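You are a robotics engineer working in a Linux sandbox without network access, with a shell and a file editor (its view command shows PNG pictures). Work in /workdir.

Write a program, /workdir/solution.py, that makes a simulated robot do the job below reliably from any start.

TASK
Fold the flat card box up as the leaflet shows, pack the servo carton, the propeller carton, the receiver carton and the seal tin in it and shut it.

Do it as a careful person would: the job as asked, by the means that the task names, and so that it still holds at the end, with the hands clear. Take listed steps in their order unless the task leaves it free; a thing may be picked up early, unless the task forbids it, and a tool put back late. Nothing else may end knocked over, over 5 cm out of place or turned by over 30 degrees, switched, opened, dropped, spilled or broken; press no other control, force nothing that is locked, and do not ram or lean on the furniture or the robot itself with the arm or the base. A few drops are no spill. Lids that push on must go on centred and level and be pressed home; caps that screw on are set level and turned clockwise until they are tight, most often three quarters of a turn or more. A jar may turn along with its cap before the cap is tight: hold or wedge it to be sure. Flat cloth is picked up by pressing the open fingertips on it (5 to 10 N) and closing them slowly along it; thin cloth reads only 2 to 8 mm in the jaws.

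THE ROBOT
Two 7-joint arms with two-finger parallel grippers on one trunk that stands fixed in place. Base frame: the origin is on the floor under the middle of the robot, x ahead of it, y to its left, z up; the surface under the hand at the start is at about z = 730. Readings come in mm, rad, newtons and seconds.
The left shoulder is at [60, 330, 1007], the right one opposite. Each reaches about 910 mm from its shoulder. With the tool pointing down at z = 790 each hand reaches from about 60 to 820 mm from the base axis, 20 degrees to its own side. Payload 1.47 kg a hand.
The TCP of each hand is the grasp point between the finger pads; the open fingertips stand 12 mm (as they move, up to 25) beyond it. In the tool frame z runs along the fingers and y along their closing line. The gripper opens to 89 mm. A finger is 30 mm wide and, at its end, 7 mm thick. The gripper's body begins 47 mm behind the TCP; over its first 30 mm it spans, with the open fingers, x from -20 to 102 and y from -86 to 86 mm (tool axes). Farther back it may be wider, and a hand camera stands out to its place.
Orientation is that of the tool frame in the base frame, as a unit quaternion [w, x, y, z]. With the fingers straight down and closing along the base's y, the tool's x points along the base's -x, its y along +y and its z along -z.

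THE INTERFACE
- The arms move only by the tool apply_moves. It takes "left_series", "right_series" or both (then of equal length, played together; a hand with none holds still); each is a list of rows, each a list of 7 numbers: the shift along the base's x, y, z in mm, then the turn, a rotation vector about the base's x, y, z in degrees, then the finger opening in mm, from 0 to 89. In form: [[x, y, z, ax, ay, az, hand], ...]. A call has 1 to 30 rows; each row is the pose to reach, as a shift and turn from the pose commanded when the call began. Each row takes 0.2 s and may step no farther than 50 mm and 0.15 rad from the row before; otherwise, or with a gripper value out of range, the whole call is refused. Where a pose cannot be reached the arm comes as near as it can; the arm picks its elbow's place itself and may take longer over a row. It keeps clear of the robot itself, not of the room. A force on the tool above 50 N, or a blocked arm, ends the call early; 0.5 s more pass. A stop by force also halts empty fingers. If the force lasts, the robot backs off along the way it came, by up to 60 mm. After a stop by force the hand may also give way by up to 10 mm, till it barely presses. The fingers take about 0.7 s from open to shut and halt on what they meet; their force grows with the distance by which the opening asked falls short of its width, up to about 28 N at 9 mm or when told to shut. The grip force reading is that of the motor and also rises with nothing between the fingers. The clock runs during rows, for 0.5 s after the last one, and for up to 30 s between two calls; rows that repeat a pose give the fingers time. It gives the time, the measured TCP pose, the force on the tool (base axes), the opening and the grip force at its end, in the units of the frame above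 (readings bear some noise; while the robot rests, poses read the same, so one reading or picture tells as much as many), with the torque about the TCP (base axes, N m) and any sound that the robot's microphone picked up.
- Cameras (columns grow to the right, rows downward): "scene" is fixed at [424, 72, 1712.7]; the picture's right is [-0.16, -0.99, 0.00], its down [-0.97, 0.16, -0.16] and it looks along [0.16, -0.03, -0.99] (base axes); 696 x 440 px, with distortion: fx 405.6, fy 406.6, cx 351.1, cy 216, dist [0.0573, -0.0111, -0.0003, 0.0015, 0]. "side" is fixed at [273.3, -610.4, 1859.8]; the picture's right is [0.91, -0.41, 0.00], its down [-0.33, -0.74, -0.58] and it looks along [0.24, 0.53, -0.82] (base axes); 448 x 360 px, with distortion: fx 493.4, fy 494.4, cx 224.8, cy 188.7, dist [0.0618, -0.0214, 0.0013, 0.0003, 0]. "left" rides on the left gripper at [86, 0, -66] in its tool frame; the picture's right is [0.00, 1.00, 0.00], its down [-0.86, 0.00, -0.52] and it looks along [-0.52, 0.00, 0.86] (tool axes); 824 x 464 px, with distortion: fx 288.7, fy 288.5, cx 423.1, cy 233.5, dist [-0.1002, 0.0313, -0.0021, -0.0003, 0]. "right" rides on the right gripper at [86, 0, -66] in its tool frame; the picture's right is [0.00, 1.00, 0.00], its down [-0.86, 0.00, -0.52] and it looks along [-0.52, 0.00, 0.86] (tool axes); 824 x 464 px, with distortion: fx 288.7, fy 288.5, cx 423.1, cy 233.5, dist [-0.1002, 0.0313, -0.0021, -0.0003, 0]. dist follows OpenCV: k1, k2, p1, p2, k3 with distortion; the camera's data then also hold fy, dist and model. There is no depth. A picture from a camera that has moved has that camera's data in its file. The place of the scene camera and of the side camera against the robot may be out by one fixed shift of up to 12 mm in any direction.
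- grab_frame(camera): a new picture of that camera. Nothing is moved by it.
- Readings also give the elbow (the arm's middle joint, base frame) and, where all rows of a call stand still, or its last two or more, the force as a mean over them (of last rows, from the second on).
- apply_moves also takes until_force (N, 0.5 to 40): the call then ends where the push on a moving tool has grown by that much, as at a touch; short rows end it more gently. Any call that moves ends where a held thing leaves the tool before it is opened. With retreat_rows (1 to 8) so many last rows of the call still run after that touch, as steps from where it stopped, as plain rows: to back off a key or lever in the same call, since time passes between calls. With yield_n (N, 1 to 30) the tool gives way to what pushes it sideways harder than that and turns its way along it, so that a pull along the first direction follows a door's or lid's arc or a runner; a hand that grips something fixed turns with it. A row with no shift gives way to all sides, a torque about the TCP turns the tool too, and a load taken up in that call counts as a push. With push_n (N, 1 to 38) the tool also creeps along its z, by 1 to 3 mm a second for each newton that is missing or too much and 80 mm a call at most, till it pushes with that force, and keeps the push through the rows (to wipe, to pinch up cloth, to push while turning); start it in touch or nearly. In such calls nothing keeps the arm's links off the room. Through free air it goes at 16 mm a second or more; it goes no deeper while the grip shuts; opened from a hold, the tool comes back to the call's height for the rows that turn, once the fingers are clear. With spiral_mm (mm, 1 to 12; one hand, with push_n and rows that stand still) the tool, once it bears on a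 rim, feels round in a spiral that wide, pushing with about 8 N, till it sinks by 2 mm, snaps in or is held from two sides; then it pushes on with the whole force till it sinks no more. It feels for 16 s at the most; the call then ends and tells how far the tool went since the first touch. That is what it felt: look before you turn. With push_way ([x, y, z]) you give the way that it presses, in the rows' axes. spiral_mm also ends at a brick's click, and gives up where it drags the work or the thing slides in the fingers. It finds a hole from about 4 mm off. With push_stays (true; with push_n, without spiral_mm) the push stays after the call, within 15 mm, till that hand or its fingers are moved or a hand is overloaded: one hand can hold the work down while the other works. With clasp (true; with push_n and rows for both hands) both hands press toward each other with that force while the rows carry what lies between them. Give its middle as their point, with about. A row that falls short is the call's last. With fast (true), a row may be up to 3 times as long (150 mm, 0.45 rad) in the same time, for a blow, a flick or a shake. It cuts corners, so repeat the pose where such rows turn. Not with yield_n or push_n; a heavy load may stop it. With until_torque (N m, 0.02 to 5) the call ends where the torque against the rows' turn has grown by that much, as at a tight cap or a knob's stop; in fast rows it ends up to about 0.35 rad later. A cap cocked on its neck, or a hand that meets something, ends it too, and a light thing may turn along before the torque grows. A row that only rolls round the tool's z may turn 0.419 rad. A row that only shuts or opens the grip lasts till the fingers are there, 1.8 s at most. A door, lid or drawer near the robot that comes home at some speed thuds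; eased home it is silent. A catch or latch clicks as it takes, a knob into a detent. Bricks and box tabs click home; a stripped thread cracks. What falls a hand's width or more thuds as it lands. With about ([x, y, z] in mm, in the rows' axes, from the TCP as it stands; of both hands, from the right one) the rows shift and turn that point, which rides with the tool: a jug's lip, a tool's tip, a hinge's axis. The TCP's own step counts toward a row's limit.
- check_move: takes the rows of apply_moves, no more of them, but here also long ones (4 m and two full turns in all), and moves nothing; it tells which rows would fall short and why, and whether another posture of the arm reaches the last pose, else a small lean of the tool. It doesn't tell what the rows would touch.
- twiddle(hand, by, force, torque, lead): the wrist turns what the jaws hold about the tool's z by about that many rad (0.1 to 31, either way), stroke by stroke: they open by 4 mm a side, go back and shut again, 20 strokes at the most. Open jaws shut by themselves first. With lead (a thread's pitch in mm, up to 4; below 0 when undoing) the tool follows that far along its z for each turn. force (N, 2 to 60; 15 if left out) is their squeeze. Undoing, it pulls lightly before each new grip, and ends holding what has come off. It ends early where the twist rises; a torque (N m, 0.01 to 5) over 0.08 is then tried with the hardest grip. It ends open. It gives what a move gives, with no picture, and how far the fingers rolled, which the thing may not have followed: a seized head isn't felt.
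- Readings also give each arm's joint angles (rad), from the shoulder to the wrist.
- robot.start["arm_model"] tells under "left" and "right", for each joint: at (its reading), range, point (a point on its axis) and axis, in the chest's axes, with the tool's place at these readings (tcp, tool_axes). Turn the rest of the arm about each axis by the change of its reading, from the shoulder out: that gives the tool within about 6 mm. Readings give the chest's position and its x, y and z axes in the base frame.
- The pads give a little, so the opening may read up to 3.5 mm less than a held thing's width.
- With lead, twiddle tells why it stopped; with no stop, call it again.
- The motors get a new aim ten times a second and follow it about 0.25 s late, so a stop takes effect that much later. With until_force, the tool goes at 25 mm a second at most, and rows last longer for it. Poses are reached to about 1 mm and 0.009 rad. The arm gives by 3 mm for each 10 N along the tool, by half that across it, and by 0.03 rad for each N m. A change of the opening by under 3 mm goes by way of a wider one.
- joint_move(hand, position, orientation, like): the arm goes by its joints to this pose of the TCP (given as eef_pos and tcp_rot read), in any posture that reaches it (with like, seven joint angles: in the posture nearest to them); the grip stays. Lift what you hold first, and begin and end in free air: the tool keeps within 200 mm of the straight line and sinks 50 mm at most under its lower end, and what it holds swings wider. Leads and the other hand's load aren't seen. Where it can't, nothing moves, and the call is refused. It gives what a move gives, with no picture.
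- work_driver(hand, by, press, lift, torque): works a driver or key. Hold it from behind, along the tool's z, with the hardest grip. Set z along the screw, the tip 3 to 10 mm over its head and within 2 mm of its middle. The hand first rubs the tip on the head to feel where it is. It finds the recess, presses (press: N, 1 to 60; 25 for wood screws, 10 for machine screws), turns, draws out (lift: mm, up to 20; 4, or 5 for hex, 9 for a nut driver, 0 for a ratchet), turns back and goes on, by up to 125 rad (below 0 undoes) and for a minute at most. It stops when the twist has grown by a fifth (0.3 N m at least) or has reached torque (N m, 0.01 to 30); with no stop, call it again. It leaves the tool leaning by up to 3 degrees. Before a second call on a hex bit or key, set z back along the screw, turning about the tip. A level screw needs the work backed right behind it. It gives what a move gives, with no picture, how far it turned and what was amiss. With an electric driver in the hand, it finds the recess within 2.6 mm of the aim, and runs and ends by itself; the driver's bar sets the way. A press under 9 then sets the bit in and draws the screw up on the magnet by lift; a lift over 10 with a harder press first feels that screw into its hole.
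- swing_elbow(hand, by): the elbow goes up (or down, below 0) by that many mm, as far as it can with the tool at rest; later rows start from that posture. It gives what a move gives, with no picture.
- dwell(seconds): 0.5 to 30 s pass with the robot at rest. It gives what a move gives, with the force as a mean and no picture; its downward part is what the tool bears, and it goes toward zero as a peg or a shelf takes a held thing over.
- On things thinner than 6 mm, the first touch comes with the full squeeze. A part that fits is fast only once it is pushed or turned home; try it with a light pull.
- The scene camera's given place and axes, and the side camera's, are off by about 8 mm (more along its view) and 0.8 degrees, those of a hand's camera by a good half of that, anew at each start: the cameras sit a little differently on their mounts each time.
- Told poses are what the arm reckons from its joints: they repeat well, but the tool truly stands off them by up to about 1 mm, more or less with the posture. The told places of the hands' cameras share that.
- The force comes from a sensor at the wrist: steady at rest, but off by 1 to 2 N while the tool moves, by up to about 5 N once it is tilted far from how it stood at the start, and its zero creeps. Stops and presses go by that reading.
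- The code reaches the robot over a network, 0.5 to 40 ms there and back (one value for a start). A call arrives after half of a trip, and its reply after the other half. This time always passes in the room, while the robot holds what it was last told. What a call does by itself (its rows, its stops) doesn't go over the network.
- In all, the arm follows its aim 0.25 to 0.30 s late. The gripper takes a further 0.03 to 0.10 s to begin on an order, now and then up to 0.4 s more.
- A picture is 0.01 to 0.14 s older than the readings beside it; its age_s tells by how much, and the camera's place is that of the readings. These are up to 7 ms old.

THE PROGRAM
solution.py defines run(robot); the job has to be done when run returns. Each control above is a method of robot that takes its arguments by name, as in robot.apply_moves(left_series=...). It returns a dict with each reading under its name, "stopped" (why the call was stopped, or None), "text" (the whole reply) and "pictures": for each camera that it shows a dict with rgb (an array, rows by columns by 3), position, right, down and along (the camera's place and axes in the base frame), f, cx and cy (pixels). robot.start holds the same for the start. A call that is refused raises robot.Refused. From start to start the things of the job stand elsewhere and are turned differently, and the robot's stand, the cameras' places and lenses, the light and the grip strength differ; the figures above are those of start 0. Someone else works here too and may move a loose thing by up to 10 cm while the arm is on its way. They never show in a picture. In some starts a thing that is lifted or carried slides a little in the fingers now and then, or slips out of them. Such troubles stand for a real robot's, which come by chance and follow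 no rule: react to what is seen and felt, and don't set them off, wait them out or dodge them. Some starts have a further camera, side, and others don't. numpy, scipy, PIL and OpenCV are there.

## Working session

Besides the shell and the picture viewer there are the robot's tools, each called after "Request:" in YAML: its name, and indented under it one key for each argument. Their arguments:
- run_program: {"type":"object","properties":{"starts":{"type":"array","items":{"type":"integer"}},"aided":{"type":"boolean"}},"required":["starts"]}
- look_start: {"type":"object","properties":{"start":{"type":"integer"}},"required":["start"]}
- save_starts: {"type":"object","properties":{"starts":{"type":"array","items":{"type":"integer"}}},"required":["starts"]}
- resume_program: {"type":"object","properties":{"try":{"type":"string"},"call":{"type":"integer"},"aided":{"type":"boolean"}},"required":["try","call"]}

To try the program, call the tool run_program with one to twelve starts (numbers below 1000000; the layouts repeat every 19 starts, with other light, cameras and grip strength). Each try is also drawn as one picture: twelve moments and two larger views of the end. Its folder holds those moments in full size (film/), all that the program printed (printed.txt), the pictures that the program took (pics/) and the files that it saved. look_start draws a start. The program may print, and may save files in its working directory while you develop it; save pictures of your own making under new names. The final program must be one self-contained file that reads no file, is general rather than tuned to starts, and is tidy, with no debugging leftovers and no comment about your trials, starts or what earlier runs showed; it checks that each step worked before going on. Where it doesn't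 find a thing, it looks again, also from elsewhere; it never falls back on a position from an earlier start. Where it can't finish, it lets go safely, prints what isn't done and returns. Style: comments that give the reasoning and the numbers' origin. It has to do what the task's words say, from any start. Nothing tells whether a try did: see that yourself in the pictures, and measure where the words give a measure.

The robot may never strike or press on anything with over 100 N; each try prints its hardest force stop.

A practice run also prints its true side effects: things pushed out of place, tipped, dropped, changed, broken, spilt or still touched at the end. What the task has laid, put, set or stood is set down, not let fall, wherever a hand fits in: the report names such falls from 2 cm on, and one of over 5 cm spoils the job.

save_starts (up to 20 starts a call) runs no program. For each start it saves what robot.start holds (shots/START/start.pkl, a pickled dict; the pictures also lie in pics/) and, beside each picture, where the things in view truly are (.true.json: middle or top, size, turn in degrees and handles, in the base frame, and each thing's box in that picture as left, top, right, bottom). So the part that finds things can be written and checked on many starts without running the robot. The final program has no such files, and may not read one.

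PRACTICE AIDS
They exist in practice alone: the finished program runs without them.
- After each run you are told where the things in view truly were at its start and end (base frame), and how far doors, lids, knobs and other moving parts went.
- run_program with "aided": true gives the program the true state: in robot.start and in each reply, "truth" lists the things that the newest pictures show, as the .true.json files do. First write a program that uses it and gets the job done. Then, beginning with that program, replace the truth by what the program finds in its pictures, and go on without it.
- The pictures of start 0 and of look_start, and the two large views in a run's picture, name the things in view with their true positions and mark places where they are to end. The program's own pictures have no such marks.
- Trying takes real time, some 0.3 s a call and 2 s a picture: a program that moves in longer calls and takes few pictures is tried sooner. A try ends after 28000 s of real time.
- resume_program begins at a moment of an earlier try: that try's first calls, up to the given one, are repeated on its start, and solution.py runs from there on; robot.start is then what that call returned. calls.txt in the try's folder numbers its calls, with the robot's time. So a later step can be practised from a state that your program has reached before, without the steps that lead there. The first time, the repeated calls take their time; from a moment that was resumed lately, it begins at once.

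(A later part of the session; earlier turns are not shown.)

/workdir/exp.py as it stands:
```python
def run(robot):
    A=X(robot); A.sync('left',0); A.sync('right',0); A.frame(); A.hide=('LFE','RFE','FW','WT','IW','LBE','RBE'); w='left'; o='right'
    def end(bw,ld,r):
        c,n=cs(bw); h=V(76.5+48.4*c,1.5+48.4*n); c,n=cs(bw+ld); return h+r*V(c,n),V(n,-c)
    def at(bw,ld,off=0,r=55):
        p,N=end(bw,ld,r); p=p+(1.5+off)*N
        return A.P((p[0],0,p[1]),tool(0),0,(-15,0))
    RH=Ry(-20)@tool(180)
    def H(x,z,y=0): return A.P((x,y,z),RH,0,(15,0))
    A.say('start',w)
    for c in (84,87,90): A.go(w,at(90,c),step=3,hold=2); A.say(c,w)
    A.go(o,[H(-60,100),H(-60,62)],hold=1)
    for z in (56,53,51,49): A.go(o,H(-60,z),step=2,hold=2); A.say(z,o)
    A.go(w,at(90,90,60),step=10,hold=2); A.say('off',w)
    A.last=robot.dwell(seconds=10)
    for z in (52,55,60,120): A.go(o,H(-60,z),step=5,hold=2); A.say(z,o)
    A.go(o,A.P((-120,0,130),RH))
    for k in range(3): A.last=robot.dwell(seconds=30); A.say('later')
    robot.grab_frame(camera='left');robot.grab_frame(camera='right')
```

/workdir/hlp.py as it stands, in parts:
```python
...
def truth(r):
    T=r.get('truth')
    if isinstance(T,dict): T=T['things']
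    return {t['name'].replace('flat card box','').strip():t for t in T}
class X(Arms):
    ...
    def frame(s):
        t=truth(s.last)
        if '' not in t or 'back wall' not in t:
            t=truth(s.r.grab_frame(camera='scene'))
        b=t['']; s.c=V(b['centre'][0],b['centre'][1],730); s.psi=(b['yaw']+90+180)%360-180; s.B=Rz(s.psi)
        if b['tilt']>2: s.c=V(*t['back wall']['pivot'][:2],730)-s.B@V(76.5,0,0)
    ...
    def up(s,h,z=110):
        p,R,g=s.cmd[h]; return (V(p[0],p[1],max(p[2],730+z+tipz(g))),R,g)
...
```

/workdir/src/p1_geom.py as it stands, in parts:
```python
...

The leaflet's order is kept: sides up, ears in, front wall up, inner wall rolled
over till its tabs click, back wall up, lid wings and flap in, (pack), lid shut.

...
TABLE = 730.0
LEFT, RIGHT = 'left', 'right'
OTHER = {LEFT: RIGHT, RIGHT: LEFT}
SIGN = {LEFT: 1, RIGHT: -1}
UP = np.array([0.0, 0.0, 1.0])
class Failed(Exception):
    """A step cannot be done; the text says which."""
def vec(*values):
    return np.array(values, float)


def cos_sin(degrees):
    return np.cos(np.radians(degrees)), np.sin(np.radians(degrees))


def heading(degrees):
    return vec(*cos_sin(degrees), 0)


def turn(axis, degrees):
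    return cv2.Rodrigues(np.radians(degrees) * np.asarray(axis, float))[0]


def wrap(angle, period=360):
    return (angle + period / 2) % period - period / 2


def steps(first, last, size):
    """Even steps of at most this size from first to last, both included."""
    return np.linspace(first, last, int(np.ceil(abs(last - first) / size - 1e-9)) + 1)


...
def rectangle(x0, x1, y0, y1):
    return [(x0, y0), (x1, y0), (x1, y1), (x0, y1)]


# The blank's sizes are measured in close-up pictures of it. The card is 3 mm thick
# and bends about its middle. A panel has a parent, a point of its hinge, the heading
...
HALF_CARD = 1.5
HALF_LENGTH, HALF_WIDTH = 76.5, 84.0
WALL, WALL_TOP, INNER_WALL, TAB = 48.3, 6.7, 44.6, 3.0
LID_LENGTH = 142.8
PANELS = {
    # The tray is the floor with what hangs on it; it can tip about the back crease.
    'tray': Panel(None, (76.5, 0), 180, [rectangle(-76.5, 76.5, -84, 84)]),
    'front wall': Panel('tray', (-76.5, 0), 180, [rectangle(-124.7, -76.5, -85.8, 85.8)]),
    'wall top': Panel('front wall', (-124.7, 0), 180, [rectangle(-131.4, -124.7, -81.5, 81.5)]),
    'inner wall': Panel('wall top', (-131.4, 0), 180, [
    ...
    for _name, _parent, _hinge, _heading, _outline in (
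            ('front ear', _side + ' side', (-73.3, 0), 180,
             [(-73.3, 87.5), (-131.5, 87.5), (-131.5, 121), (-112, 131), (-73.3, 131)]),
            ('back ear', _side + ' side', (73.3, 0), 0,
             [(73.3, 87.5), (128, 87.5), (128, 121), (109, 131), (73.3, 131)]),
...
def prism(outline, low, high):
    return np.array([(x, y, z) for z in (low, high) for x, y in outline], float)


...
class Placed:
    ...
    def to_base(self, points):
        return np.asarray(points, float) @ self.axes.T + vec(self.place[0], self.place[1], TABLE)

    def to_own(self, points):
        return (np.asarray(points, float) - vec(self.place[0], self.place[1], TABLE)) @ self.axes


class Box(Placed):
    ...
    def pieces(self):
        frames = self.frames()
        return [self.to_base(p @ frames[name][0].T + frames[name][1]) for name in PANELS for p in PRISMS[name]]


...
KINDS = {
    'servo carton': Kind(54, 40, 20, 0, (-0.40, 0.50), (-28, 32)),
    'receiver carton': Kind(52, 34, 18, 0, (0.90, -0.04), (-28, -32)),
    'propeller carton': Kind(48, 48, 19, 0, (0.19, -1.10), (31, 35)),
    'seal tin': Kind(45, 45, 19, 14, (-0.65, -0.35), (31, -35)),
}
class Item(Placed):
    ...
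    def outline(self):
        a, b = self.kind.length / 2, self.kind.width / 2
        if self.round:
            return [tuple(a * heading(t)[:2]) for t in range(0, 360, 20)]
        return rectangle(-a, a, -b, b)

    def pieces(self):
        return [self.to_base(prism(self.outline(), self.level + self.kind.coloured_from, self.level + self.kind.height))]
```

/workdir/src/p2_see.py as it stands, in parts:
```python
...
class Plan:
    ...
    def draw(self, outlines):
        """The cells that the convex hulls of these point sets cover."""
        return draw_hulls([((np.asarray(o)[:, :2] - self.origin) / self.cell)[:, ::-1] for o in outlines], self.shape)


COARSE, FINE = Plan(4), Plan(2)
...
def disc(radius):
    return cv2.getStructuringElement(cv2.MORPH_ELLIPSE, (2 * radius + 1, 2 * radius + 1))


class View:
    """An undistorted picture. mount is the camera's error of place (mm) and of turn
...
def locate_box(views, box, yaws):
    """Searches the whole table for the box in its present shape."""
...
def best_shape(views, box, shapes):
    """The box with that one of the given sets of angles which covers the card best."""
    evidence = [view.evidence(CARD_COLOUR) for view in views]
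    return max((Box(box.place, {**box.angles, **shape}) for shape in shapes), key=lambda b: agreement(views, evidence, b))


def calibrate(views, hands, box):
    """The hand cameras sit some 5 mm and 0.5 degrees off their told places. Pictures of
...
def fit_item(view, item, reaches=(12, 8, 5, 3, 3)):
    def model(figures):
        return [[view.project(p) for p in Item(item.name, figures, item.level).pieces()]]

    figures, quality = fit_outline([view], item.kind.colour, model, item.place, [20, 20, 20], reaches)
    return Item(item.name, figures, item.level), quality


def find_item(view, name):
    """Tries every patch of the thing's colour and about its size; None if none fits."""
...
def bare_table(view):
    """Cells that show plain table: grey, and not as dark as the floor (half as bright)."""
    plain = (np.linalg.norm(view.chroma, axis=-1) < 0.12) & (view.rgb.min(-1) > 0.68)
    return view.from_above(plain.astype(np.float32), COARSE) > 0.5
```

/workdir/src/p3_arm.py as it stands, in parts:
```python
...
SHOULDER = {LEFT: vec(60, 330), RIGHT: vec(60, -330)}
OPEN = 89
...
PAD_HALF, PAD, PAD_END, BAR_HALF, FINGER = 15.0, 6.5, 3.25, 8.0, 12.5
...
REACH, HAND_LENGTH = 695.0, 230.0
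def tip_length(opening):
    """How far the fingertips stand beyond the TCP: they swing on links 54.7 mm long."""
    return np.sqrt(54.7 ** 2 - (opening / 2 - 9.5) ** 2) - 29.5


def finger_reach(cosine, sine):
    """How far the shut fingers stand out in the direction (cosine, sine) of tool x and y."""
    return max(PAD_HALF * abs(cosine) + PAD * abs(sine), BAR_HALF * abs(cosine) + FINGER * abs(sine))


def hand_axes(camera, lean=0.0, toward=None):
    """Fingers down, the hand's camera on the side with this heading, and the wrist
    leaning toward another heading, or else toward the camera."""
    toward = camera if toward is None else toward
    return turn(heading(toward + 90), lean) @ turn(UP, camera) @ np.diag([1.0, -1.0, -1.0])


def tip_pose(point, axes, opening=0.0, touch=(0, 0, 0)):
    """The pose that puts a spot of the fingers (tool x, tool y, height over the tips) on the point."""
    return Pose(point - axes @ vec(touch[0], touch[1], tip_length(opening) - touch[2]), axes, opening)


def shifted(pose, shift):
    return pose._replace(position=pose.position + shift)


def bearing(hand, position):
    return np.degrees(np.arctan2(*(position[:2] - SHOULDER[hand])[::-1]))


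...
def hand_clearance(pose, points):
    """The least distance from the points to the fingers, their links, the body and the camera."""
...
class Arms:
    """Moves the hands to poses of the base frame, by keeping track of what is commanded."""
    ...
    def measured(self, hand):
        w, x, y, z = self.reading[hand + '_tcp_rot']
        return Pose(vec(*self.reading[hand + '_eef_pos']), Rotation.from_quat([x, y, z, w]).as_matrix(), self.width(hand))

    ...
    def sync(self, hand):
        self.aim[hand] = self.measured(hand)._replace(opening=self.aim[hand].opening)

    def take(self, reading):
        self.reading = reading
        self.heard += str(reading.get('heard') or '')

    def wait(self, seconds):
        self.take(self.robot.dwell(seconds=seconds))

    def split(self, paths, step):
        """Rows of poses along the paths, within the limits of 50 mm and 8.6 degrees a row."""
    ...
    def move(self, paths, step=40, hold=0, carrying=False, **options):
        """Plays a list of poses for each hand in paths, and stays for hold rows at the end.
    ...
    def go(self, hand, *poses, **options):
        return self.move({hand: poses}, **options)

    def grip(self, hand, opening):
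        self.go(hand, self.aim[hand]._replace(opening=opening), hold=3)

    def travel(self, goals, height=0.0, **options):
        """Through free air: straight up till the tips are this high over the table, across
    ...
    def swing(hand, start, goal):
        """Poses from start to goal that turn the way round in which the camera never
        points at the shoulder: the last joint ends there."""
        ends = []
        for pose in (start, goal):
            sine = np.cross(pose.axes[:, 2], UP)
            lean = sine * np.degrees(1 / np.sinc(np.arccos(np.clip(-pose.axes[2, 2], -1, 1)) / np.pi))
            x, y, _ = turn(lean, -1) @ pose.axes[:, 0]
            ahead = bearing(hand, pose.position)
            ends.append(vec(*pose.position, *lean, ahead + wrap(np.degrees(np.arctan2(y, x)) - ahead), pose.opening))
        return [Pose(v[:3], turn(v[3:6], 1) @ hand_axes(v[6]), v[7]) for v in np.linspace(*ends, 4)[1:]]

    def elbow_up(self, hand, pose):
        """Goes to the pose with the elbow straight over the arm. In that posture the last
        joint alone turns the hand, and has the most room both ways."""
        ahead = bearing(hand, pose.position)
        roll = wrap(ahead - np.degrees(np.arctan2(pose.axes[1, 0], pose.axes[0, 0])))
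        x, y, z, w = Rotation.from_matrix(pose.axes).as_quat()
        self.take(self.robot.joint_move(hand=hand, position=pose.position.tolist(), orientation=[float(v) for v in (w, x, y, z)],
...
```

```bash
cd /workdir/src && python3 - <<'E'
s=open('p3_arm.py').read()
old=s[s.index("        ahead = bearing(hand, pose.position)\n        roll"):]
new='''        ahead = bearing(hand, pose.position)
        roll = wrap(ahead - np.degrees(np.arctan2(pose.axes[1, 0], pose.axes[0, 0])))
        first, last = (-SIGN[hand] * np.radians([ahead, roll])).tolist()   # the left arm is a mirror image
        x, y, z, w = Rotation.from_matrix(pose.axes).as_quat().tolist()
        self.take(self.robot.joint_move(hand=hand, position=pose.position.tolist(), orientation=[w, x, y, z],
                                        like=[first, 0.1, 0, 1.9, 0, 1.1, last]))
        self.sync(hand)


'''
open('p3_arm.py','w').write(s.replace(old,new))
E
cat > p4_job.py <<'E'
# ---------------------------------------------------------------- the job

LOOK_HEIGHT = 200.0   # of the fingertips: over all of the box in any shape, and it fills the picture
GOOD_FIT = 0.75       # share of an outline that must lie on an edge in the pictures
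TRIES = 4
Grasp = namedtuple('Grasp', 'cost item axes width opening lift packs')


class Job:
    def __init__(self, robot):
        self.robot, self.arms = robot, Arms(robot)
        self.mounts, self.whites = {}, {}
        self.box = self.free_table = self.places = self.busy = None
        self.items = {}

    # ------------------------------------------------------------ looking

    def at(self, point, axes, opening=0.0, touch=(0, 0, 0)):
        """tip_pose in the box frame."""
        return tip_pose(self.box.to_base(point), self.box.axes @ axes, opening, touch)

    def tip(self, hand, touch=(0, 0, 0)):
        """Where that spot of the fingers is now, in the box frame."""
        pose = self.arms.measured(hand)
        return self.box.to_own(pose.position + pose.axes @ vec(touch[0], touch[1], tip_length(self.arms.aim[hand].opening)))

    def view(self, camera):
        picture = self.robot.grab_frame(camera=camera)['pictures'][camera]
        return View(picture, self.mounts.get(camera), self.whites.get(camera))

    def lookout(self, hand, x=0.0, camera=90, y=150):
        """Beside the box, camera outermost, so that each hand sees the far wall against the table."""
        x, y, _ = self.box.to_base((x, SIGN[hand] * y, 0))
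        return tip_pose(vec(min(x, 560), y, TABLE + LOOK_HEIGHT), hand_axes(SIGN[hand] * camera), OPEN)

    def look(self, shapes=({},), x=0.0):
        """Finds the box's place and angles; shapes lists what the last step may have left."""
        for shift, camera in ((0, 90), (60, 60), (-40, 30)):
            self.arms.travel({hand: self.lookout(hand, x + shift, camera) for hand in SIGN}, LOOK_HEIGHT)
            views = [self.view(hand) for hand in SIGN]
            box = self.box
            for search in (False, True):
                if search:   # it is not where it was: someone or something has moved it
                    box = locate_box(views, best_shape(views, box, shapes), box.place[2] + steps(-60, 60, 4))
                for reaches in ((12, 8, 5), (5, 3, 3)):
                    box, quality = fit_box(views, best_shape(views, box, shapes), reaches)
                if quality > GOOD_FIT:
                    moved = np.linalg.norm(box.place[:2] - self.box.place[:2])
                    self.box = box
                    if moved < 40 or not search:
                        return
                    break
        if quality <= GOOD_FIT:
            raise Failed('the box is not to be seen in any shape that it should have')

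    def check_place(self, hand):
        """A look with one hand's camera, as it stands, just before the box is touched."""
        box, quality = fit_box([self.view(hand)], self.box, (10, 6, 3, 3))
        if quality < 0.6 or np.linalg.norm(box.place[:2] - self.box.place[:2]) > 15:
            raise Failed('the box has moved')
        self.box.place = box.place

    def survey(self):
        """Finds the blank, calibrates the hand cameras on it, and finds the table's edge."""
        pictures = self.robot.start['pictures']
        views = [View(pictures[camera]) for camera in (LEFT, RIGHT, 'scene')]
        self.box = locate_box(views, Box((450, 100, 0)), range(-180, 180, 5))
        for hand in sorted(SIGN, key=lambda h: -SIGN[h] * (self.lookout(h).position - self.arms.aim[h].position)[1]):
            self.arms.elbow_up(hand, shifted(self.lookout(hand, y=190), 40 * UP))
        for _ in range(TRIES):
            views, hands = [], []
            for x, camera, y, rise in ((0, 90, 190, 40), (60, 0, 130, 30), (30, 90, 150, -20)):
                self.arms.travel({hand: shifted(self.lookout(hand, x, camera, y), rise * UP) for hand in SIGN})
                views += [self.view(hand) for hand in SIGN]
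                hands += list(SIGN)
            box = locate_box(views, self.box, range(-180, 180, 4))
            self.box, mounts, quality = calibrate(views, hands, box)
            if quality > GOOD_FIT:
                self.mounts = mounts
                self.whites = {hand: np.median([v.white for v, h in zip(views, hands) if h == hand], 0) for hand in SIGN}
                break
        else:
            raise Failed('the flat box is not to be found')
        self.plan_places(self.find_items(KINDS))

    def find_items(self, names):
        """The things lie to the right of the box. Looks there with the camera turned that
        way, then from other places till all are found. Returns the first view."""
        first, missing = None, list(names)
        beside = min(self.box.place[1] - 250, 0)
        for x, y, camera in ((520, beside, 90), (420, beside - 60, 150), (560, beside - 100, 0),
                             (520, beside - 150, 90), (480, beside + 60, -80)):
            self.arms.travel({RIGHT: tip_pose(vec(x, y, TABLE + 250), hand_axes(camera), OPEN)}, LOOK_HEIGHT)
            view = self.view(RIGHT)
            first = first or view
            for name in list(missing):
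                item = find_item(view, name)
                if item:
                    self.items[name] = item
                    missing.remove(name)
            if not missing:
                return first
        raise Failed('not found: ' + ', '.join(missing))

    def plan_places(self, view):
        """Chooses where the box is folded, creased and shut, so that both arms reach all of it."""
        self.free_table = bare_table(view)
        x, y = COARSE.xy[:, 0, 0], COARSE.xy[0, :, 1]
        strip = (y < self.box.place[1] - 200) & (y > self.box.place[1] - 330)
        rows = np.convolve(self.free_table[:, strip].mean(1) > 0.3, np.ones(7), 'valid') == 7
        edge = x[np.argmax(rows)]
        # The front hook needs the inner wall, 179 mm ahead, on the table. The flap's hook,
        # 330 mm behind, needs the box as near as it can stand.
        tray_x, lid_x = max(430, edge + 195), max(370, edge + 65)
        # To the left stand other things, so the box takes no more room there than it had. The
        # right hand has to reach the right back ear, and, leaning, past the right wing's hinge.
        leftmost = np.vstack(self.box.pieces())[:, 1].max()
        y = min(self.box.place[1], leftmost - 137,
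                SHOULDER[RIGHT][1] + np.sqrt(REACH ** 2 - (tray_x + 117 - SHOULDER[RIGHT][0]) ** 2) + 84,
                SHOULDER[RIGHT][1] + np.sqrt((REACH + 20) ** 2 - (lid_x + 200 - SHOULDER[RIGHT][0]) ** 2) + 50)
        # For shutting, the right hand works under the left arm unless the box is near the middle.
        self.places = {'tray': vec(tray_x, y, 0), 'lid': vec(lid_x, y, 0), 'shut': vec(max(425, edge + 110), min(y, 110), 0)}
        self.edge = edge

    # ------------------------------------------------------------ moving the small things

    def obstacles(self, but):
        """Points on the top edges of the other things and on all edges of the box."""
        loops = [item.pieces()[0][len(item.outline()):] for name, item in self.items.items() if name != but]
        loops += [piece[len(piece) // 2:] for piece in self.box.pieces()]
        return np.vstack([np.linspace(a, b, 2 + int(np.linalg.norm(b - a) / 6))
                          for loop in loops for a, b in zip(loop, np.roll(loop, -1, 0))])

    def grasp_pose(self, grasp, item, opening, rise=0.0):
        """The TCP's height does not change as the fingers shut, though the tips' does."""
        tips = item.to_base((0, 0, item.level + grasp.lift + rise))
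        return tip_pose(tips, item.axes @ grasp.axes, grasp.width)._replace(opening=opening)

    def plan_grasp(self, item):
        """The best way to take it: fingers clear of its neighbours, the hand upright if that
        reaches, and across its width, since only so can it be packed."""
        obstacles, kind = self.obstacles(item.name), item.kind
        obstacles = obstacles[obstacles[:, 2] > TABLE + 4]
        ahead = bearing(RIGHT, item.place)
        grasps = []
        for camera in range(0, 360, 15 if item.round else 90):
            askew = abs(wrap(camera + item.place[2] - ahead))
            width = kind.length if camera % 180 else kind.width
            toward = camera + 180 * (askew < 90)
            lean = next((a for a in range(0, 51, 5) if REACH > np.linalg.norm(
                item.place[:2] - SHOULDER[RIGHT] + HAND_LENGTH * cos_sin(a)[1] * heading(toward + item.place[2])[:2])), None)
            if askew > 155 or lean is None or (lean and askew > 90):
                continue
            for spare in (22, 15, 9):
                # The tips stay 6 mm over the table, the lower corner of leaning ones 4.5 mm.
                grasp = Grasp(0, item, hand_axes(camera, lean, toward), width, width + spare,
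                              max(6, 4.5 + PAD_HALF * cos_sin(lean)[1]), lean == 0 and width == kind.width)
                clear = min(hand_clearance(self.grasp_pose(grasp, item, grasp.opening, rise), obstacles)
                            for rise in (0, 25, 50)) if len(obstacles) else 99
                cost = 12 * max(0, 8 - clear) + 30 * (not grasp.packs) + lean + askew / 20 - spare / 3
                grasps.append(grasp._replace(cost=cost + 200 * (clear < 1)))
        if not grasps:
            raise Failed(f'the {item.name} is out of reach')
        return min(grasps, key=lambda g: g.cost)

    def pick(self, name, height):
        """Takes a thing after a close look, and returns the grasp. It may have been moved
        since it was seen, so the look is repeated till it lies where the hand is aimed."""
        for _ in range(TRIES):
            item = self.items[name]
            grasp = self.plan_grasp(item)
            self.arms.travel({RIGHT: self.grasp_pose(grasp, item, grasp.opening, 45)}, height)
            view, height = self.view(RIGHT), 60
            seen, quality = fit_item(view, item)
            if quality < 0.6:
                seen = find_item(view, name)
            if seen is None:
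                self.find_items([name])
                height = LOOK_HEIGHT
                continue
            self.items[name] = seen
            if item.round:
                seen.place[2] = item.place[2]
            if np.linalg.norm(seen.place[:2] - item.place[:2]) < 8 and abs(seen.place[2] - item.place[2]) < 10:
                break
        else:
            raise Failed(f'the {name} does not lie still')
        self.arms.go(RIGHT, *(self.grasp_pose(grasp, seen, grasp.opening, rise) for rise in (30, 0)), step=12, hold=1)
        self.arms.grip(RIGHT, 0)
        if abs(self.arms.width(RIGHT) - grasp.width + 1) > 3.5:
            self.arms.grip(RIGHT, grasp.opening)
            raise Failed(f'the fingers did not shut on the {name}')
        return grasp._replace(item=seen)

    def carry(self, grasp, *poses, step=30):
        self.arms.go(RIGHT, *poses, step=step, hold=1, carrying=True)
        if self.arms.width(RIGHT) < grasp.width - 5:
            raise Failed(f'the {grasp.item.name} slipped out')

    def put(self, grasp, goal):
        """From above the goal: down till it touches, let go, and up."""
        self.carry(grasp, self.grasp_pose(grasp, goal, 0, 7), step=15)
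        self.arms.go(RIGHT, self.grasp_pose(grasp, goal, 0, -4), step=3, until_force=2, carrying=True)
        self.arms.grip(RIGHT, grasp.width + 7)
        self.arms.go(RIGHT, self.grasp_pose(grasp, goal, grasp.width + 7, 70), step=15)
        self.items[goal.name] = goal

    def park(self, grasp):
        """Sets the held thing on the nearest bare spot that is out of the way and in easy reach."""
        item = grasp.item
        others = FINE.draw([i.pieces()[0] for name, i in self.items.items() if name != item.name])
        others = cv2.resize(others, COARSE.shape[::-1], interpolation=cv2.INTER_NEAREST)
        room = cv2.distanceTransform((self.free_table & ~self.busy).astype(np.uint8), cv2.DIST_C, 3) * COARSE.cell
        fingers = cv2.dilate(others, np.ones((19, 27), np.uint8)) == 0   # 36 mm along x, 52 mm along y
        good = fingers & (np.linalg.norm(COARSE.xy - SHOULDER[RIGHT], axis=-1) < REACH - 15) & (room > 20)
        if not good.any():
            raise Failed(f'there is no room to set the {item.name} aside')
        cost = np.linalg.norm(COARSE.xy - item.place[:2], axis=-1) + 25 * np.maximum(0, 40 - room)
        xy = COARSE.xy[np.unravel_index(np.argmin(np.where(good, cost, np.inf)), COARSE.shape)]
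        camera = np.degrees(np.arctan2(grasp.axes[1, 0], grasp.axes[0, 0]))
        goal = Item(item.name, (*xy, -camera))
        start, end = (self.grasp_pose(grasp, i, 0, 30) for i in (item, goal))
        self.carry(grasp, start, start, *self.arms.swing(RIGHT, start, end))
        self.put(grasp, goal)

    def make_room(self):
        """Sets aside what lies where the box and the fingers will go."""
        working = [Box(self.places[key]).to_base(prism(rectangle(-250, 335, -150, 150), 0, 0)) for key in ('tray', 'lid')]
        swept = [p for place in np.linspace(self.box.place, self.places['tray'], 12) for p in Box(place).pieces()]
        self.busy = (COARSE.draw([np.vstack(working)]) | cv2.dilate(COARSE.draw(swept), disc(3))) > 0
        for _ in range(3 * len(KINDS)):
            grasps = [self.plan_grasp(item) for item in self.items.values() if (COARSE.draw(item.pieces()) & self.busy).any()]
            if not grasps:
                return
            name = min(grasps, key=lambda g: g.cost).item.name
            try:
                self.park(self.pick(name, 70))
            except Failed as trouble:
                self.recover(trouble)
                self.find_items(KINDS)
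        raise Failed('things lie in the way of the box')

    # ------------------------------------------------------------ steps that are checked

    def recover(self, trouble):
        """Lets go, and takes the hands up out of the way."""
        print('Trying again:', trouble)
        for hand in SIGN:
            self.withdraw(hand)

    def withdraw(self, hand):
        self.arms.sync(hand)
        pose = self.arms.aim[hand]
        if pose.opening == 0 and self.arms.width(hand) > 2:
            self.arms.grip(hand, self.arms.width(hand) + 12)
            pose = self.arms.aim[hand]
        if pose.position[2] < TABLE + 120:
            self.arms.go(hand, shifted(pose, -80 * pose.axes[:, 2]), step=15)

    def until(self, what, done, action, shapes=({},), x=0.0):
        """Does the action and looks, till the look shows that it is done."""
        for attempt in range(TRIES):
            if done():
                return
            try:
                action(attempt)
            except Failed as trouble:
                self.recover(trouble)
            self.look(shapes, x)
        if not done():
            raise Failed(what)

    def pin(self, hand, xy, camera, lean, opening=70):
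        """Presses the box on the table with the open fingertips' corners. The hand leans away
        from the work, and keeps pressing while the other one moves."""
        axes = hand_axes(camera, lean)

        def pose(depth):
            return self.at(vec(*xy, 3) + depth * axes[:, 2], axes, opening, (PAD_HALF, 0, 0))

        self.arms.travel({hand: pose(-70)}, LOOK_HEIGHT - 20)
        self.check_place(OTHER[hand])
        self.arms.go(hand, pose(-5), step=20, hold=1)
        self.arms.go(hand, pose(7), step=3, hold=2)
        self.arms.go(hand, self.arms.aim[hand], hold=2, push_n=25, push_stays=True, push_way=[0, 0, -1])
        self.check_place(OTHER[hand])

    def release(self, worker):
        """The working hand goes up first, so that the box is pinned as long as it is near."""
        pose = self.arms.aim[worker]
        self.arms.go(worker, shifted(pose, UP * max(0, TABLE + 110 - pose.position[2])))
        self.withdraw(OTHER[worker])

    def drag_blank(self):
        goal = self.places['tray']

        def done():
            off = np.abs(self.box.place - goal)
            return off[0] < 8 and off[1] < 8 and off[2] < 3

        def drag(_):
            # The pads grip card better than the table does, so pressing fingers take it along.
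            def pose(place, height):
                box = Box(place)
                return tip_pose(box.to_base((0, 0, height)), box.axes @ hand_axes(0), OPEN)

            self.arms.travel({LEFT: pose(self.box.place, 12), RIGHT: self.lookout(RIGHT, y=240)}, LOOK_HEIGHT - 20)
            self.check_place(RIGHT)
            self.arms.go(LEFT, pose(self.box.place, -2), step=3, until_force=3)
            height = self.tip(LEFT)[2] - 2   # 2 mm more make it some 10 N
            self.arms.go(LEFT, pose(self.box.place, height), hold=1)
            self.arms.go(LEFT, *(pose(place, height) for place in np.linspace(self.box.place, goal, 16)), step=6, hold=1)
            self.arms.go(LEFT, pose(goal, 40), step=10)
            self.box.place = goal.copy()

        self.until('the flat box cannot be moved to where it can be folded', done, drag)

    # ------------------------------------------------------------ creases

    def feel_table(self, hand, pose):
        """The tips' height when they just touch the table; pose(z) is a spot clear of the card."""
        self.arms.travel({hand: pose(8)}, LOOK_HEIGHT - 20)
        if not self.arms.go(hand, pose(-4), step=2, until_force=3):
            raise Failed('the table was not felt')
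        height = self.tip(hand)[2]
        if height > 2.2:
            raise Failed('the fingers came down on something')
        self.arms.go(hand, pose(height + 0.1))
        return height + 0.1

    def crease(self, hand, name, length, along, hook_camera, push_camera, over):
        """Folds a panel that lies on the table, with the shut fingers, to the angle over.

        Nothing fits under flat card. So the fingers press against its edge and rise, and
        friction takes the edge along. It springs back, but stays open enough for the
        fingers to get under it, and from there they push it over."""
        panel = PANELS[name]
        out = heading(panel.heading)
        hinge = vec(*panel.hinge, 0) + along
        narrow = (-PAD_HALF * round(cos_sin(hook_camera - panel.heading)[0]), 0, 0)
        contact = length - 11   # where the fingers bear on the panel, from its hinge
        table = 0.0

        def hook(distance, height):
            return self.at(hinge + distance * out + height * UP, hand_axes(hook_camera), 0, narrow)

        def push(angle):
            c, s = cos_sin(angle)
            camera = np.interp(angle, [55, 90], [hook_camera, push_camera])
            if angle <= 90:   # the edge runs up the fingers' side
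                distance = length * c + HALF_CARD + finger_reach(*cos_sin(camera - panel.heading))
                height, lean = min(length * s - 10, contact), 0
            elif (push_camera - panel.heading) % 180 == 0:   # a pad's corner bears on the panel
                distance, height, lean = contact * c + HALF_CARD * s + PAD_HALF, contact * s + HALF_CARD * (1 - c), 0
            else:   # a pad's round end does, once the bar behind it is clear
                distance = contact * c + (HALF_CARD + PAD_END) * s + PAD_END + np.interp(angle, [90, 125], [FINGER - PAD, 0])
                height = contact * s + HALF_CARD - (HALF_CARD + PAD_END) * c - PAD_END
                lean = np.interp(angle, [90, 130], [0, 10])
            return self.at(hinge + distance * out + (table + height) * UP, hand_axes(camera, lean, panel.heading))

        angle = self.box.angles[name]
        if angle < 45:
            table = self.feel_table(hand, lambda z: hook(length + 8, z))
            if angle < 8:
                self.arms.go(hand, hook(length - 4, table), step=2, hold=2)
                hinge = hinge + ((self.tip(hand, narrow) - hinge) @ out + 0.3 - length) * out
                # The arm's give turns 8.5 mm of overlap into about 11 N on the edge.
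                arc = [(length - 8.5) * vec(*cos_sin(a)) for a in steps(0, 45, 3)]
                self.arms.go(hand, hook(length - 8.5, table), step=2, hold=1)
                self.arms.go(hand, *(hook(d, table + z) for d, z in arc), hold=1)
                self.arms.go(hand, hook(length + 10, 35), step=8)
                self.arms.go(hand, hook(length + 10, table + 1), step=8)
            self.arms.go(hand, hook(length, table + 1), hook(length - 3, table + 2), step=6, hold=1)
            self.arms.go(hand, *(hook(length * cos_sin(a)[0] - 3, length * cos_sin(a)[1] - 8) for a in steps(15, 55, 5)))
            angle = 60
        else:
            angle = min(angle - 10, 85)
            clear = self.box.axes @ out * 10
            self.arms.travel({hand: shifted(push(angle), clear + 50 * UP)}, LOOK_HEIGHT - 20)
            self.arms.go(hand, shifted(push(angle), clear), step=15)
        self.arms.go(hand, *(push(a) for a in steps(angle, over, 8)), step=10, hold=2)
        self.arms.wait(25)   # the crease goes on setting while it is held
        self.arms.go(hand, *(push(a) for a in steps(over, 90, 10)), shifted(push(90), self.box.axes @ out * 22), hold=1)

    def fold(self, name, least, over, worker, pinning, *crease, x=0.0):
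        """Creases a panel, farther each time, till it stands at the least angle by itself."""
        def action(attempt):
            self.pin(OTHER[worker], *pinning)
            self.crease(worker, name, *crease, min(over + 6 * attempt * (self.box.angles[name] > 45), 168))
            self.release(worker)

        self.until(f'the {name} is not folded', lambda: self.box.angles[name] >= least, action,
                   [{name: angle} for angle in range(0, 126, 5)], x)

    def fold_sides(self):
        # A crease keeps about 0.6 of the angle that it was bent to. The sides should stay
        # just short of square, or the inner wall and the wings would land on them.
        for hand, sign in SIGN.items():
            self.fold(hand + ' side', 78, 150, hand, ((0, -58 * sign), -90 * sign, 15), 48.4, 0, 90 * sign, 90 * sign)

    def sweep_ear(self, hand, end, over):
        """The shut fingers go round the ear's upright hinge, outside it, and press it past square."""
        sign = SIGN[hand]
        side = turn((1, 0, 0), sign * (self.box.angles[hand + ' side'] - 90))

        def pose(angle, spare=0.0, height=13.0):
            c, s = cos_sin(angle)
            point = vec(end * 73.3, 0, height) + 36 * vec(end * c, -sign * s, 0)
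            point += (HALF_CARD + finger_reach(s, c) + spare) * vec(end * s, sign * c, 0)
            return self.at(vec(0, sign * HALF_WIDTH, HALF_CARD) + side @ point, side @ hand_axes(0))

        start = max(0, self.box.angles[hand + (' back ear' if end > 0 else ' front ear')] - 10)
        self.arms.travel({hand: pose(start, 9, 75)}, 75)
        self.arms.go(hand, pose(start, 9), step=20)
        self.arms.go(hand, *(pose(a) for a in steps(start, over, 10)), hold=2)
        self.arms.wait(6)
        self.arms.go(hand, *(pose(a) for a in steps(over, 70, 10)), pose(70, 5), pose(70, 5, 75))

    def fold_ears(self):
        for hand, sign in SIGN.items():
            ears = {hand + ' back ear': 1, hand + ' front ear': -1}

            def action(attempt):
                self.pin(OTHER[hand], (0, -58 * sign), -90 * sign, 15)
                for name, end in ears.items():
                    if self.box.angles[name] < 70:
                        self.sweep_ear(hand, end, 152 + 4 * attempt)
                self.release(hand)

            angles = (0, 20, 40, 55, 70, 85, 100)
            self.until(f'the {hand} ears are not folded in', lambda: min(self.box.angles[e] for e in ears) >= 70, action,
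                       [dict(zip(ears, (a, b))) for a in angles for b in angles])

    # ------------------------------------------------------------ the front wall

    @staticmethod
    def on_inner_wall(wall, top, inner, along, off=HALF_CARD):
        """(x, z) of a point this far along the inner wall and off its middle plane, outward."""
        point = vec(-HALF_LENGTH, HALF_CARD)
        for angle, length in ((wall, WALL), (wall + top, WALL_TOP), (wall + top + inner, along)):
            c, s = cos_sin(angle)
            point = point + length * vec(-c, s)
        return point - off * vec(s, c)

    def curl_front(self):
        """Front wall, wall top and inner wall share a bend and so spring back flat from a
        small one; the edge must not be let go. One finger lifts a tab by friction, then the
        hand rolls so that the other finger's tip is well under the edge and takes over."""
        opening, apart = 45, 45 + PAD

        def pose(x, z, second=False, roll=0.0, yaw=0.0):
            # The first finger meets the middle of the left tab, the second the edge between the tabs.
            return self.at((x, 40 - apart * second, z), turn(UP, yaw) @ hand_axes(0, roll, -90), opening,
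                           (PAD_HALF, apart * (second - 0.5), 0))

        table = self.feel_table(RIGHT, lambda z: pose(-187, z))
        self.arms.go(RIGHT, pose(-175, table), step=2, hold=2)
        error = self.tip(RIGHT, (PAD_HALF, 0, 0))[0] - 0.3 + 179
        # The three creases bend by 1 : 0.9 : 0.85, as their distances from the edge do.
        arc = [self.on_inner_wall(a, 0.9 * a, 0.85 * a, INNER_WALL + TAB) + vec(error + 5.5, table) for a in range(9)]
        self.arms.go(RIGHT, pose(*arc[0]), step=2, hold=1)
        self.arms.go(RIGHT, *(pose(*point) for point in arc[1:]), hold=2)
        self.arms.go(RIGHT, *(pose(*arc[-1], roll=roll) for roll in steps(3, 15, 3)), hold=1)
        self.arms.go(RIGHT, *(pose(*arc[-1], roll=15, yaw=yaw) for yaw in steps(2, 8, 2)), hold=1)
        arc = [self.on_inner_wall(a, 0.8 * a, 0.7 * a, INNER_WALL) + vec(error + 4, -14) for a in steps(12, 48, 6)]
        self.arms.go(RIGHT, *(pose(*point, True, 15, 8) for point in arc), step=4, hold=2)
        self.arms.go(RIGHT, pose(-200, 75, True, 15), step=10)

    def roll_front(self):
        """One finger pushes the inner wall up, over and down inside, while the other comes
        to lie outside the front wall, so that the two end up pinching the double wall."""
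        def pose(wall, bend, tilt, opening=None):
            x, z = self.on_inner_wall(wall, bend / 2, bend / 2, 36, HALF_CARD + PAD_END)
            opening = opening or (x + 81.3) / cos_sin(tilt)[0] - PAD
            return self.at((x, 0, z), hand_axes(-90, tilt, 180), opening, (0, -opening / 2 - PAD_END, PAD_END))

        start = self.at((-195, 0, 30), hand_axes(-90, 20, 180), 45, (0, -22.5 - PAD_END, PAD_END))
        self.arms.travel({RIGHT: start}, 100)
        self.arms.go(RIGHT, *(pose(*shape, 20, 45) for shape in ((25, 16), (45, 25), (70, 38), (90, 50), (90, 70), (90, 90))), step=6, hold=2)
        self.arms.go(RIGHT, *(pose(90, 90 + a, np.interp(a, [0, 30, 60, 90], [20, 12, 5, 0])) for a in steps(10, 90, 10)), step=3, hold=2)
        self.arms.grip(RIGHT, 0)
        # The tabs drag on the floor before they reach their slots; a small lift frees them.
        for _ in range(6):
            if self.arms.width(RIGHT) < 10.5:
                break
            self.arms.go(RIGHT, shifted(self.arms.aim[RIGHT], UP), hold=2)
        self.arms.grip(RIGHT, 14)
        self.arms.grip(RIGHT, 25)

    def seat_tabs(self):
        """Presses on the wall top, which drives the tabs into their slots."""
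        def pose(z):
            return self.at((-73, 0, z), hand_axes(-90))

        self.arms.travel({RIGHT: pose(60)}, 65)
        self.arms.go(RIGHT, pose(45), step=2, hold=3)
        self.arms.go(RIGHT, pose(60), step=5)

    def fold_front(self):
        def done():
            return self.box.angles['front wall'] > 85 and 'click' in self.arms.heard

        def action(_):
            self.pin(LEFT, (45, 0), 0, 15)
            if self.box.angles['front wall'] < 85:
                if self.box.angles['front wall'] < 12:
                    self.curl_front()
                self.roll_front()
            self.seat_tabs()
            self.release(RIGHT)

        self.arms.heard = ''
        shapes = [{'front wall': wall, 'wall top': top, 'inner wall': inner}
                  for wall in range(0, 76, 15) for top in range(0, 91, 30) for inner in (0, 30, 60)]
        square = {name: 90 for name in PANELS if 'side' in name or 'front' in name or name in ('wall top', 'inner wall')}
        self.until('the front wall is not locked', done, action, shapes + [square])

    # ------------------------------------------------------------ the lid

    def move_tray(self, goal):
        """Pinches the left wall, lays the tray flat if it is tipped, and slides it to the goal."""
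        def done():
            off = np.abs(self.box.place - goal)
            return off[0] < 12 and off[1] < 12 and off[2] < 5 and self.box.angles['tray'] < 5

        def action(_):
            tipped = self.box.angles['tray']

            def pose(place, angle, opening, rise=0.0):
                box, (c, s) = Box(place), cos_sin(angle)
                axes = hand_axes(0, angle - tipped / 2)
                # The tips go half way down the wall: above the packed things.
                point = vec(HALF_LENGTH - 80 * c + 26 * s, HALF_WIDTH, HALF_CARD + 80 * s + 26 * c) - rise * axes[:, 2]
                return tip_pose(box.to_base(point), box.axes @ axes, 3)._replace(opening=opening)

            place = self.box.place
            self.arms.travel({LEFT: pose(place, tipped, 36, 55)}, LOOK_HEIGHT - 20)
            self.check_place(RIGHT)
            place = self.box.place
            self.arms.go(LEFT, pose(place, tipped, 36, 40), pose(place, tipped, 36), step=15)
            self.arms.grip(LEFT, 0)
            if not 0.5 < self.arms.width(LEFT) < 6:
                raise Failed('the fingers did not shut on the wall')
            way = [pose(place, a, 0, 1.5) for a in steps(tipped, 0, 4)]
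            way += [pose(p, 0, 0, 1.5) for p in np.linspace(place, goal, 8)] + [pose(goal, 0, 0)]
            self.box = Box(goal, {**self.box.angles, 'tray': 0, 'back wall': self.box.angles['back wall'] + tipped})
            self.arms.move({LEFT: way, RIGHT: list(map(lambda _: self.lookout(RIGHT), way))}, step=10, hold=1)
            self.arms.grip(LEFT, 24)
            self.arms.go(LEFT, pose(goal, 0, 24, 60), step=15)

        self.until('the box cannot be moved', done, action)

    def fold_back(self):
        """The back wall is too short to hook with the lid on it. Instead the lid is pinned
        and the tray is tipped up on end about the same crease."""
        def pose(angle, overlap):
            c, s = cos_sin(angle)
            radius = 2 * HALF_LENGTH + HALF_CARD + PAD_END - overlap
            return self.at((HALF_LENGTH - radius * c + 35 * s, -45, HALF_CARD + radius * s + 35 * c),
                           hand_axes(-90, 10 * c, 180), 0, (0, -PAD_END, PAD_END))

        def action(_):
            self.pin(LEFT, (205, 58), 90, 20)
            start = self.box.angles['tray']
            self.arms.travel({RIGHT: pose(start, -15)}, LOOK_HEIGHT - 20)
            self.arms.go(RIGHT, pose(start, 3), step=3, hold=1)
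            self.arms.go(RIGHT, *(pose(a, np.interp(a, [0, 30], [3, 5])) for a in steps(start, 90, 3)), hold=2)
            self.arms.wait(20)
            self.arms.go(RIGHT, *(pose(a, 3) for a in steps(85, 35, 5)), pose(35, -25), hold=1)
            self.release(RIGHT)

        self.move_tray(self.places['lid'])
        self.until('the back wall is not creased', lambda: self.box.angles['tray'] > 28, action,
                   [{'tray': angle} for angle in range(0, 71, 4)], 100)

    def fold_lid(self):
        # The wings must stand square or more, or they land on the sides. The camera is inward
        # for the hook, clear of whatever stands beside the box, and then turns out of the way.
        self.fold('right wing', 88, 162, RIGHT, ((205, 58), 90, 20), 39.5, vec(200, 0, 0), 90, 0, x=130)
        self.fold('left wing', 88, 162, LEFT, ((170, -50), -90, 25, 60), 39.5, vec(195, 0, 0), -90, 0, x=130)
        # The flap must stay short of square: its rubbing on the front wall keeps the lid shut.
        self.fold('flap', 55, 130, LEFT, ((170, -50), -90, 25, 60), 39.8, vec(0, 35, 0), 0, 0, x=130)
        self.move_tray(self.box.place)

    # ------------------------------------------------------------ packing and shutting

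    def packed(self):
        """The things that lie flat on the box's floor, seen from right over it."""
        self.arms.travel({RIGHT: self.at((0, 26, 150), hand_axes(-90), OPEN)}, 150)
        view, names = self.view(RIGHT), []
        for name, kind in KINDS.items():
            item, quality = fit_item(view, Item(name, (*self.box.to_base((*kind.slot, 0))[:2], self.box.place[2]), 3))
            if quality > 0.6:
                self.items[name] = item
                names.append(name)
        return names

    def pack_one(self, name):
        grasp = self.pick(name, 100)
        if not grasp.packs:
            self.park(grasp)
            return False
        camera = np.degrees(np.arctan2(grasp.axes[1, 0], grasp.axes[0, 0]))

        def goal(x, y):
            return Item(name, (*self.box.to_base((x, y, 0))[:2], self.box.place[2] - camera), 3)

        # It is carried low, round the raised lid, and lifted over the wall only beside the box.
        x, y = KINDS[name].slot
        start = self.grasp_pose(grasp, grasp.item, 0, 28)
        beside = self.grasp_pose(grasp, goal(x, -175), 0, 25)
        self.carry(grasp, start, start, *self.arms.swing(RIGHT, start, beside))
        self.check_place(LEFT)
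        self.carry(grasp, *(self.grasp_pose(grasp, goal(x, across), 0, 58) for across in (-150, -150, y)))
        self.put(grasp, goal(x, y))
        return True

    def pack(self):
        self.arms.travel({LEFT: self.lookout(LEFT, y=240)})
        done = []
        for _ in range(TRIES):
            todo = [name for name in KINDS if name not in done]
            if not todo:
                return
            self.find_items(todo)
            try:
                for _ in range(3 * len(todo)):
                    name = min(todo, key=lambda n: self.plan_grasp(self.items[n]).cost)
                    if self.pack_one(name):
                        todo.remove(name)
                    if not todo:
                        break
            except Failed as trouble:
                self.recover(trouble)
                self.look()
                self.arms.travel({LEFT: self.lookout(LEFT, y=240)})
            done = self.packed()
        if len(done) < len(KINDS):
            raise Failed('not packed: ' + ', '.join(name for name in KINDS if name not in done))

    def shut_lid(self, _):
        """The left hand pushes the lid up and over while the right keeps the box from sliding.
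        Then the right tucks the flap in behind the front wall, and presses the lid home."""
        far_corner, near_corner = (-PAD_HALF, 0, 0), (PAD_HALF, 0, 0)

        def on_lid(back, lid, along, off=0.0):
            c, s = cos_sin(back + lid)
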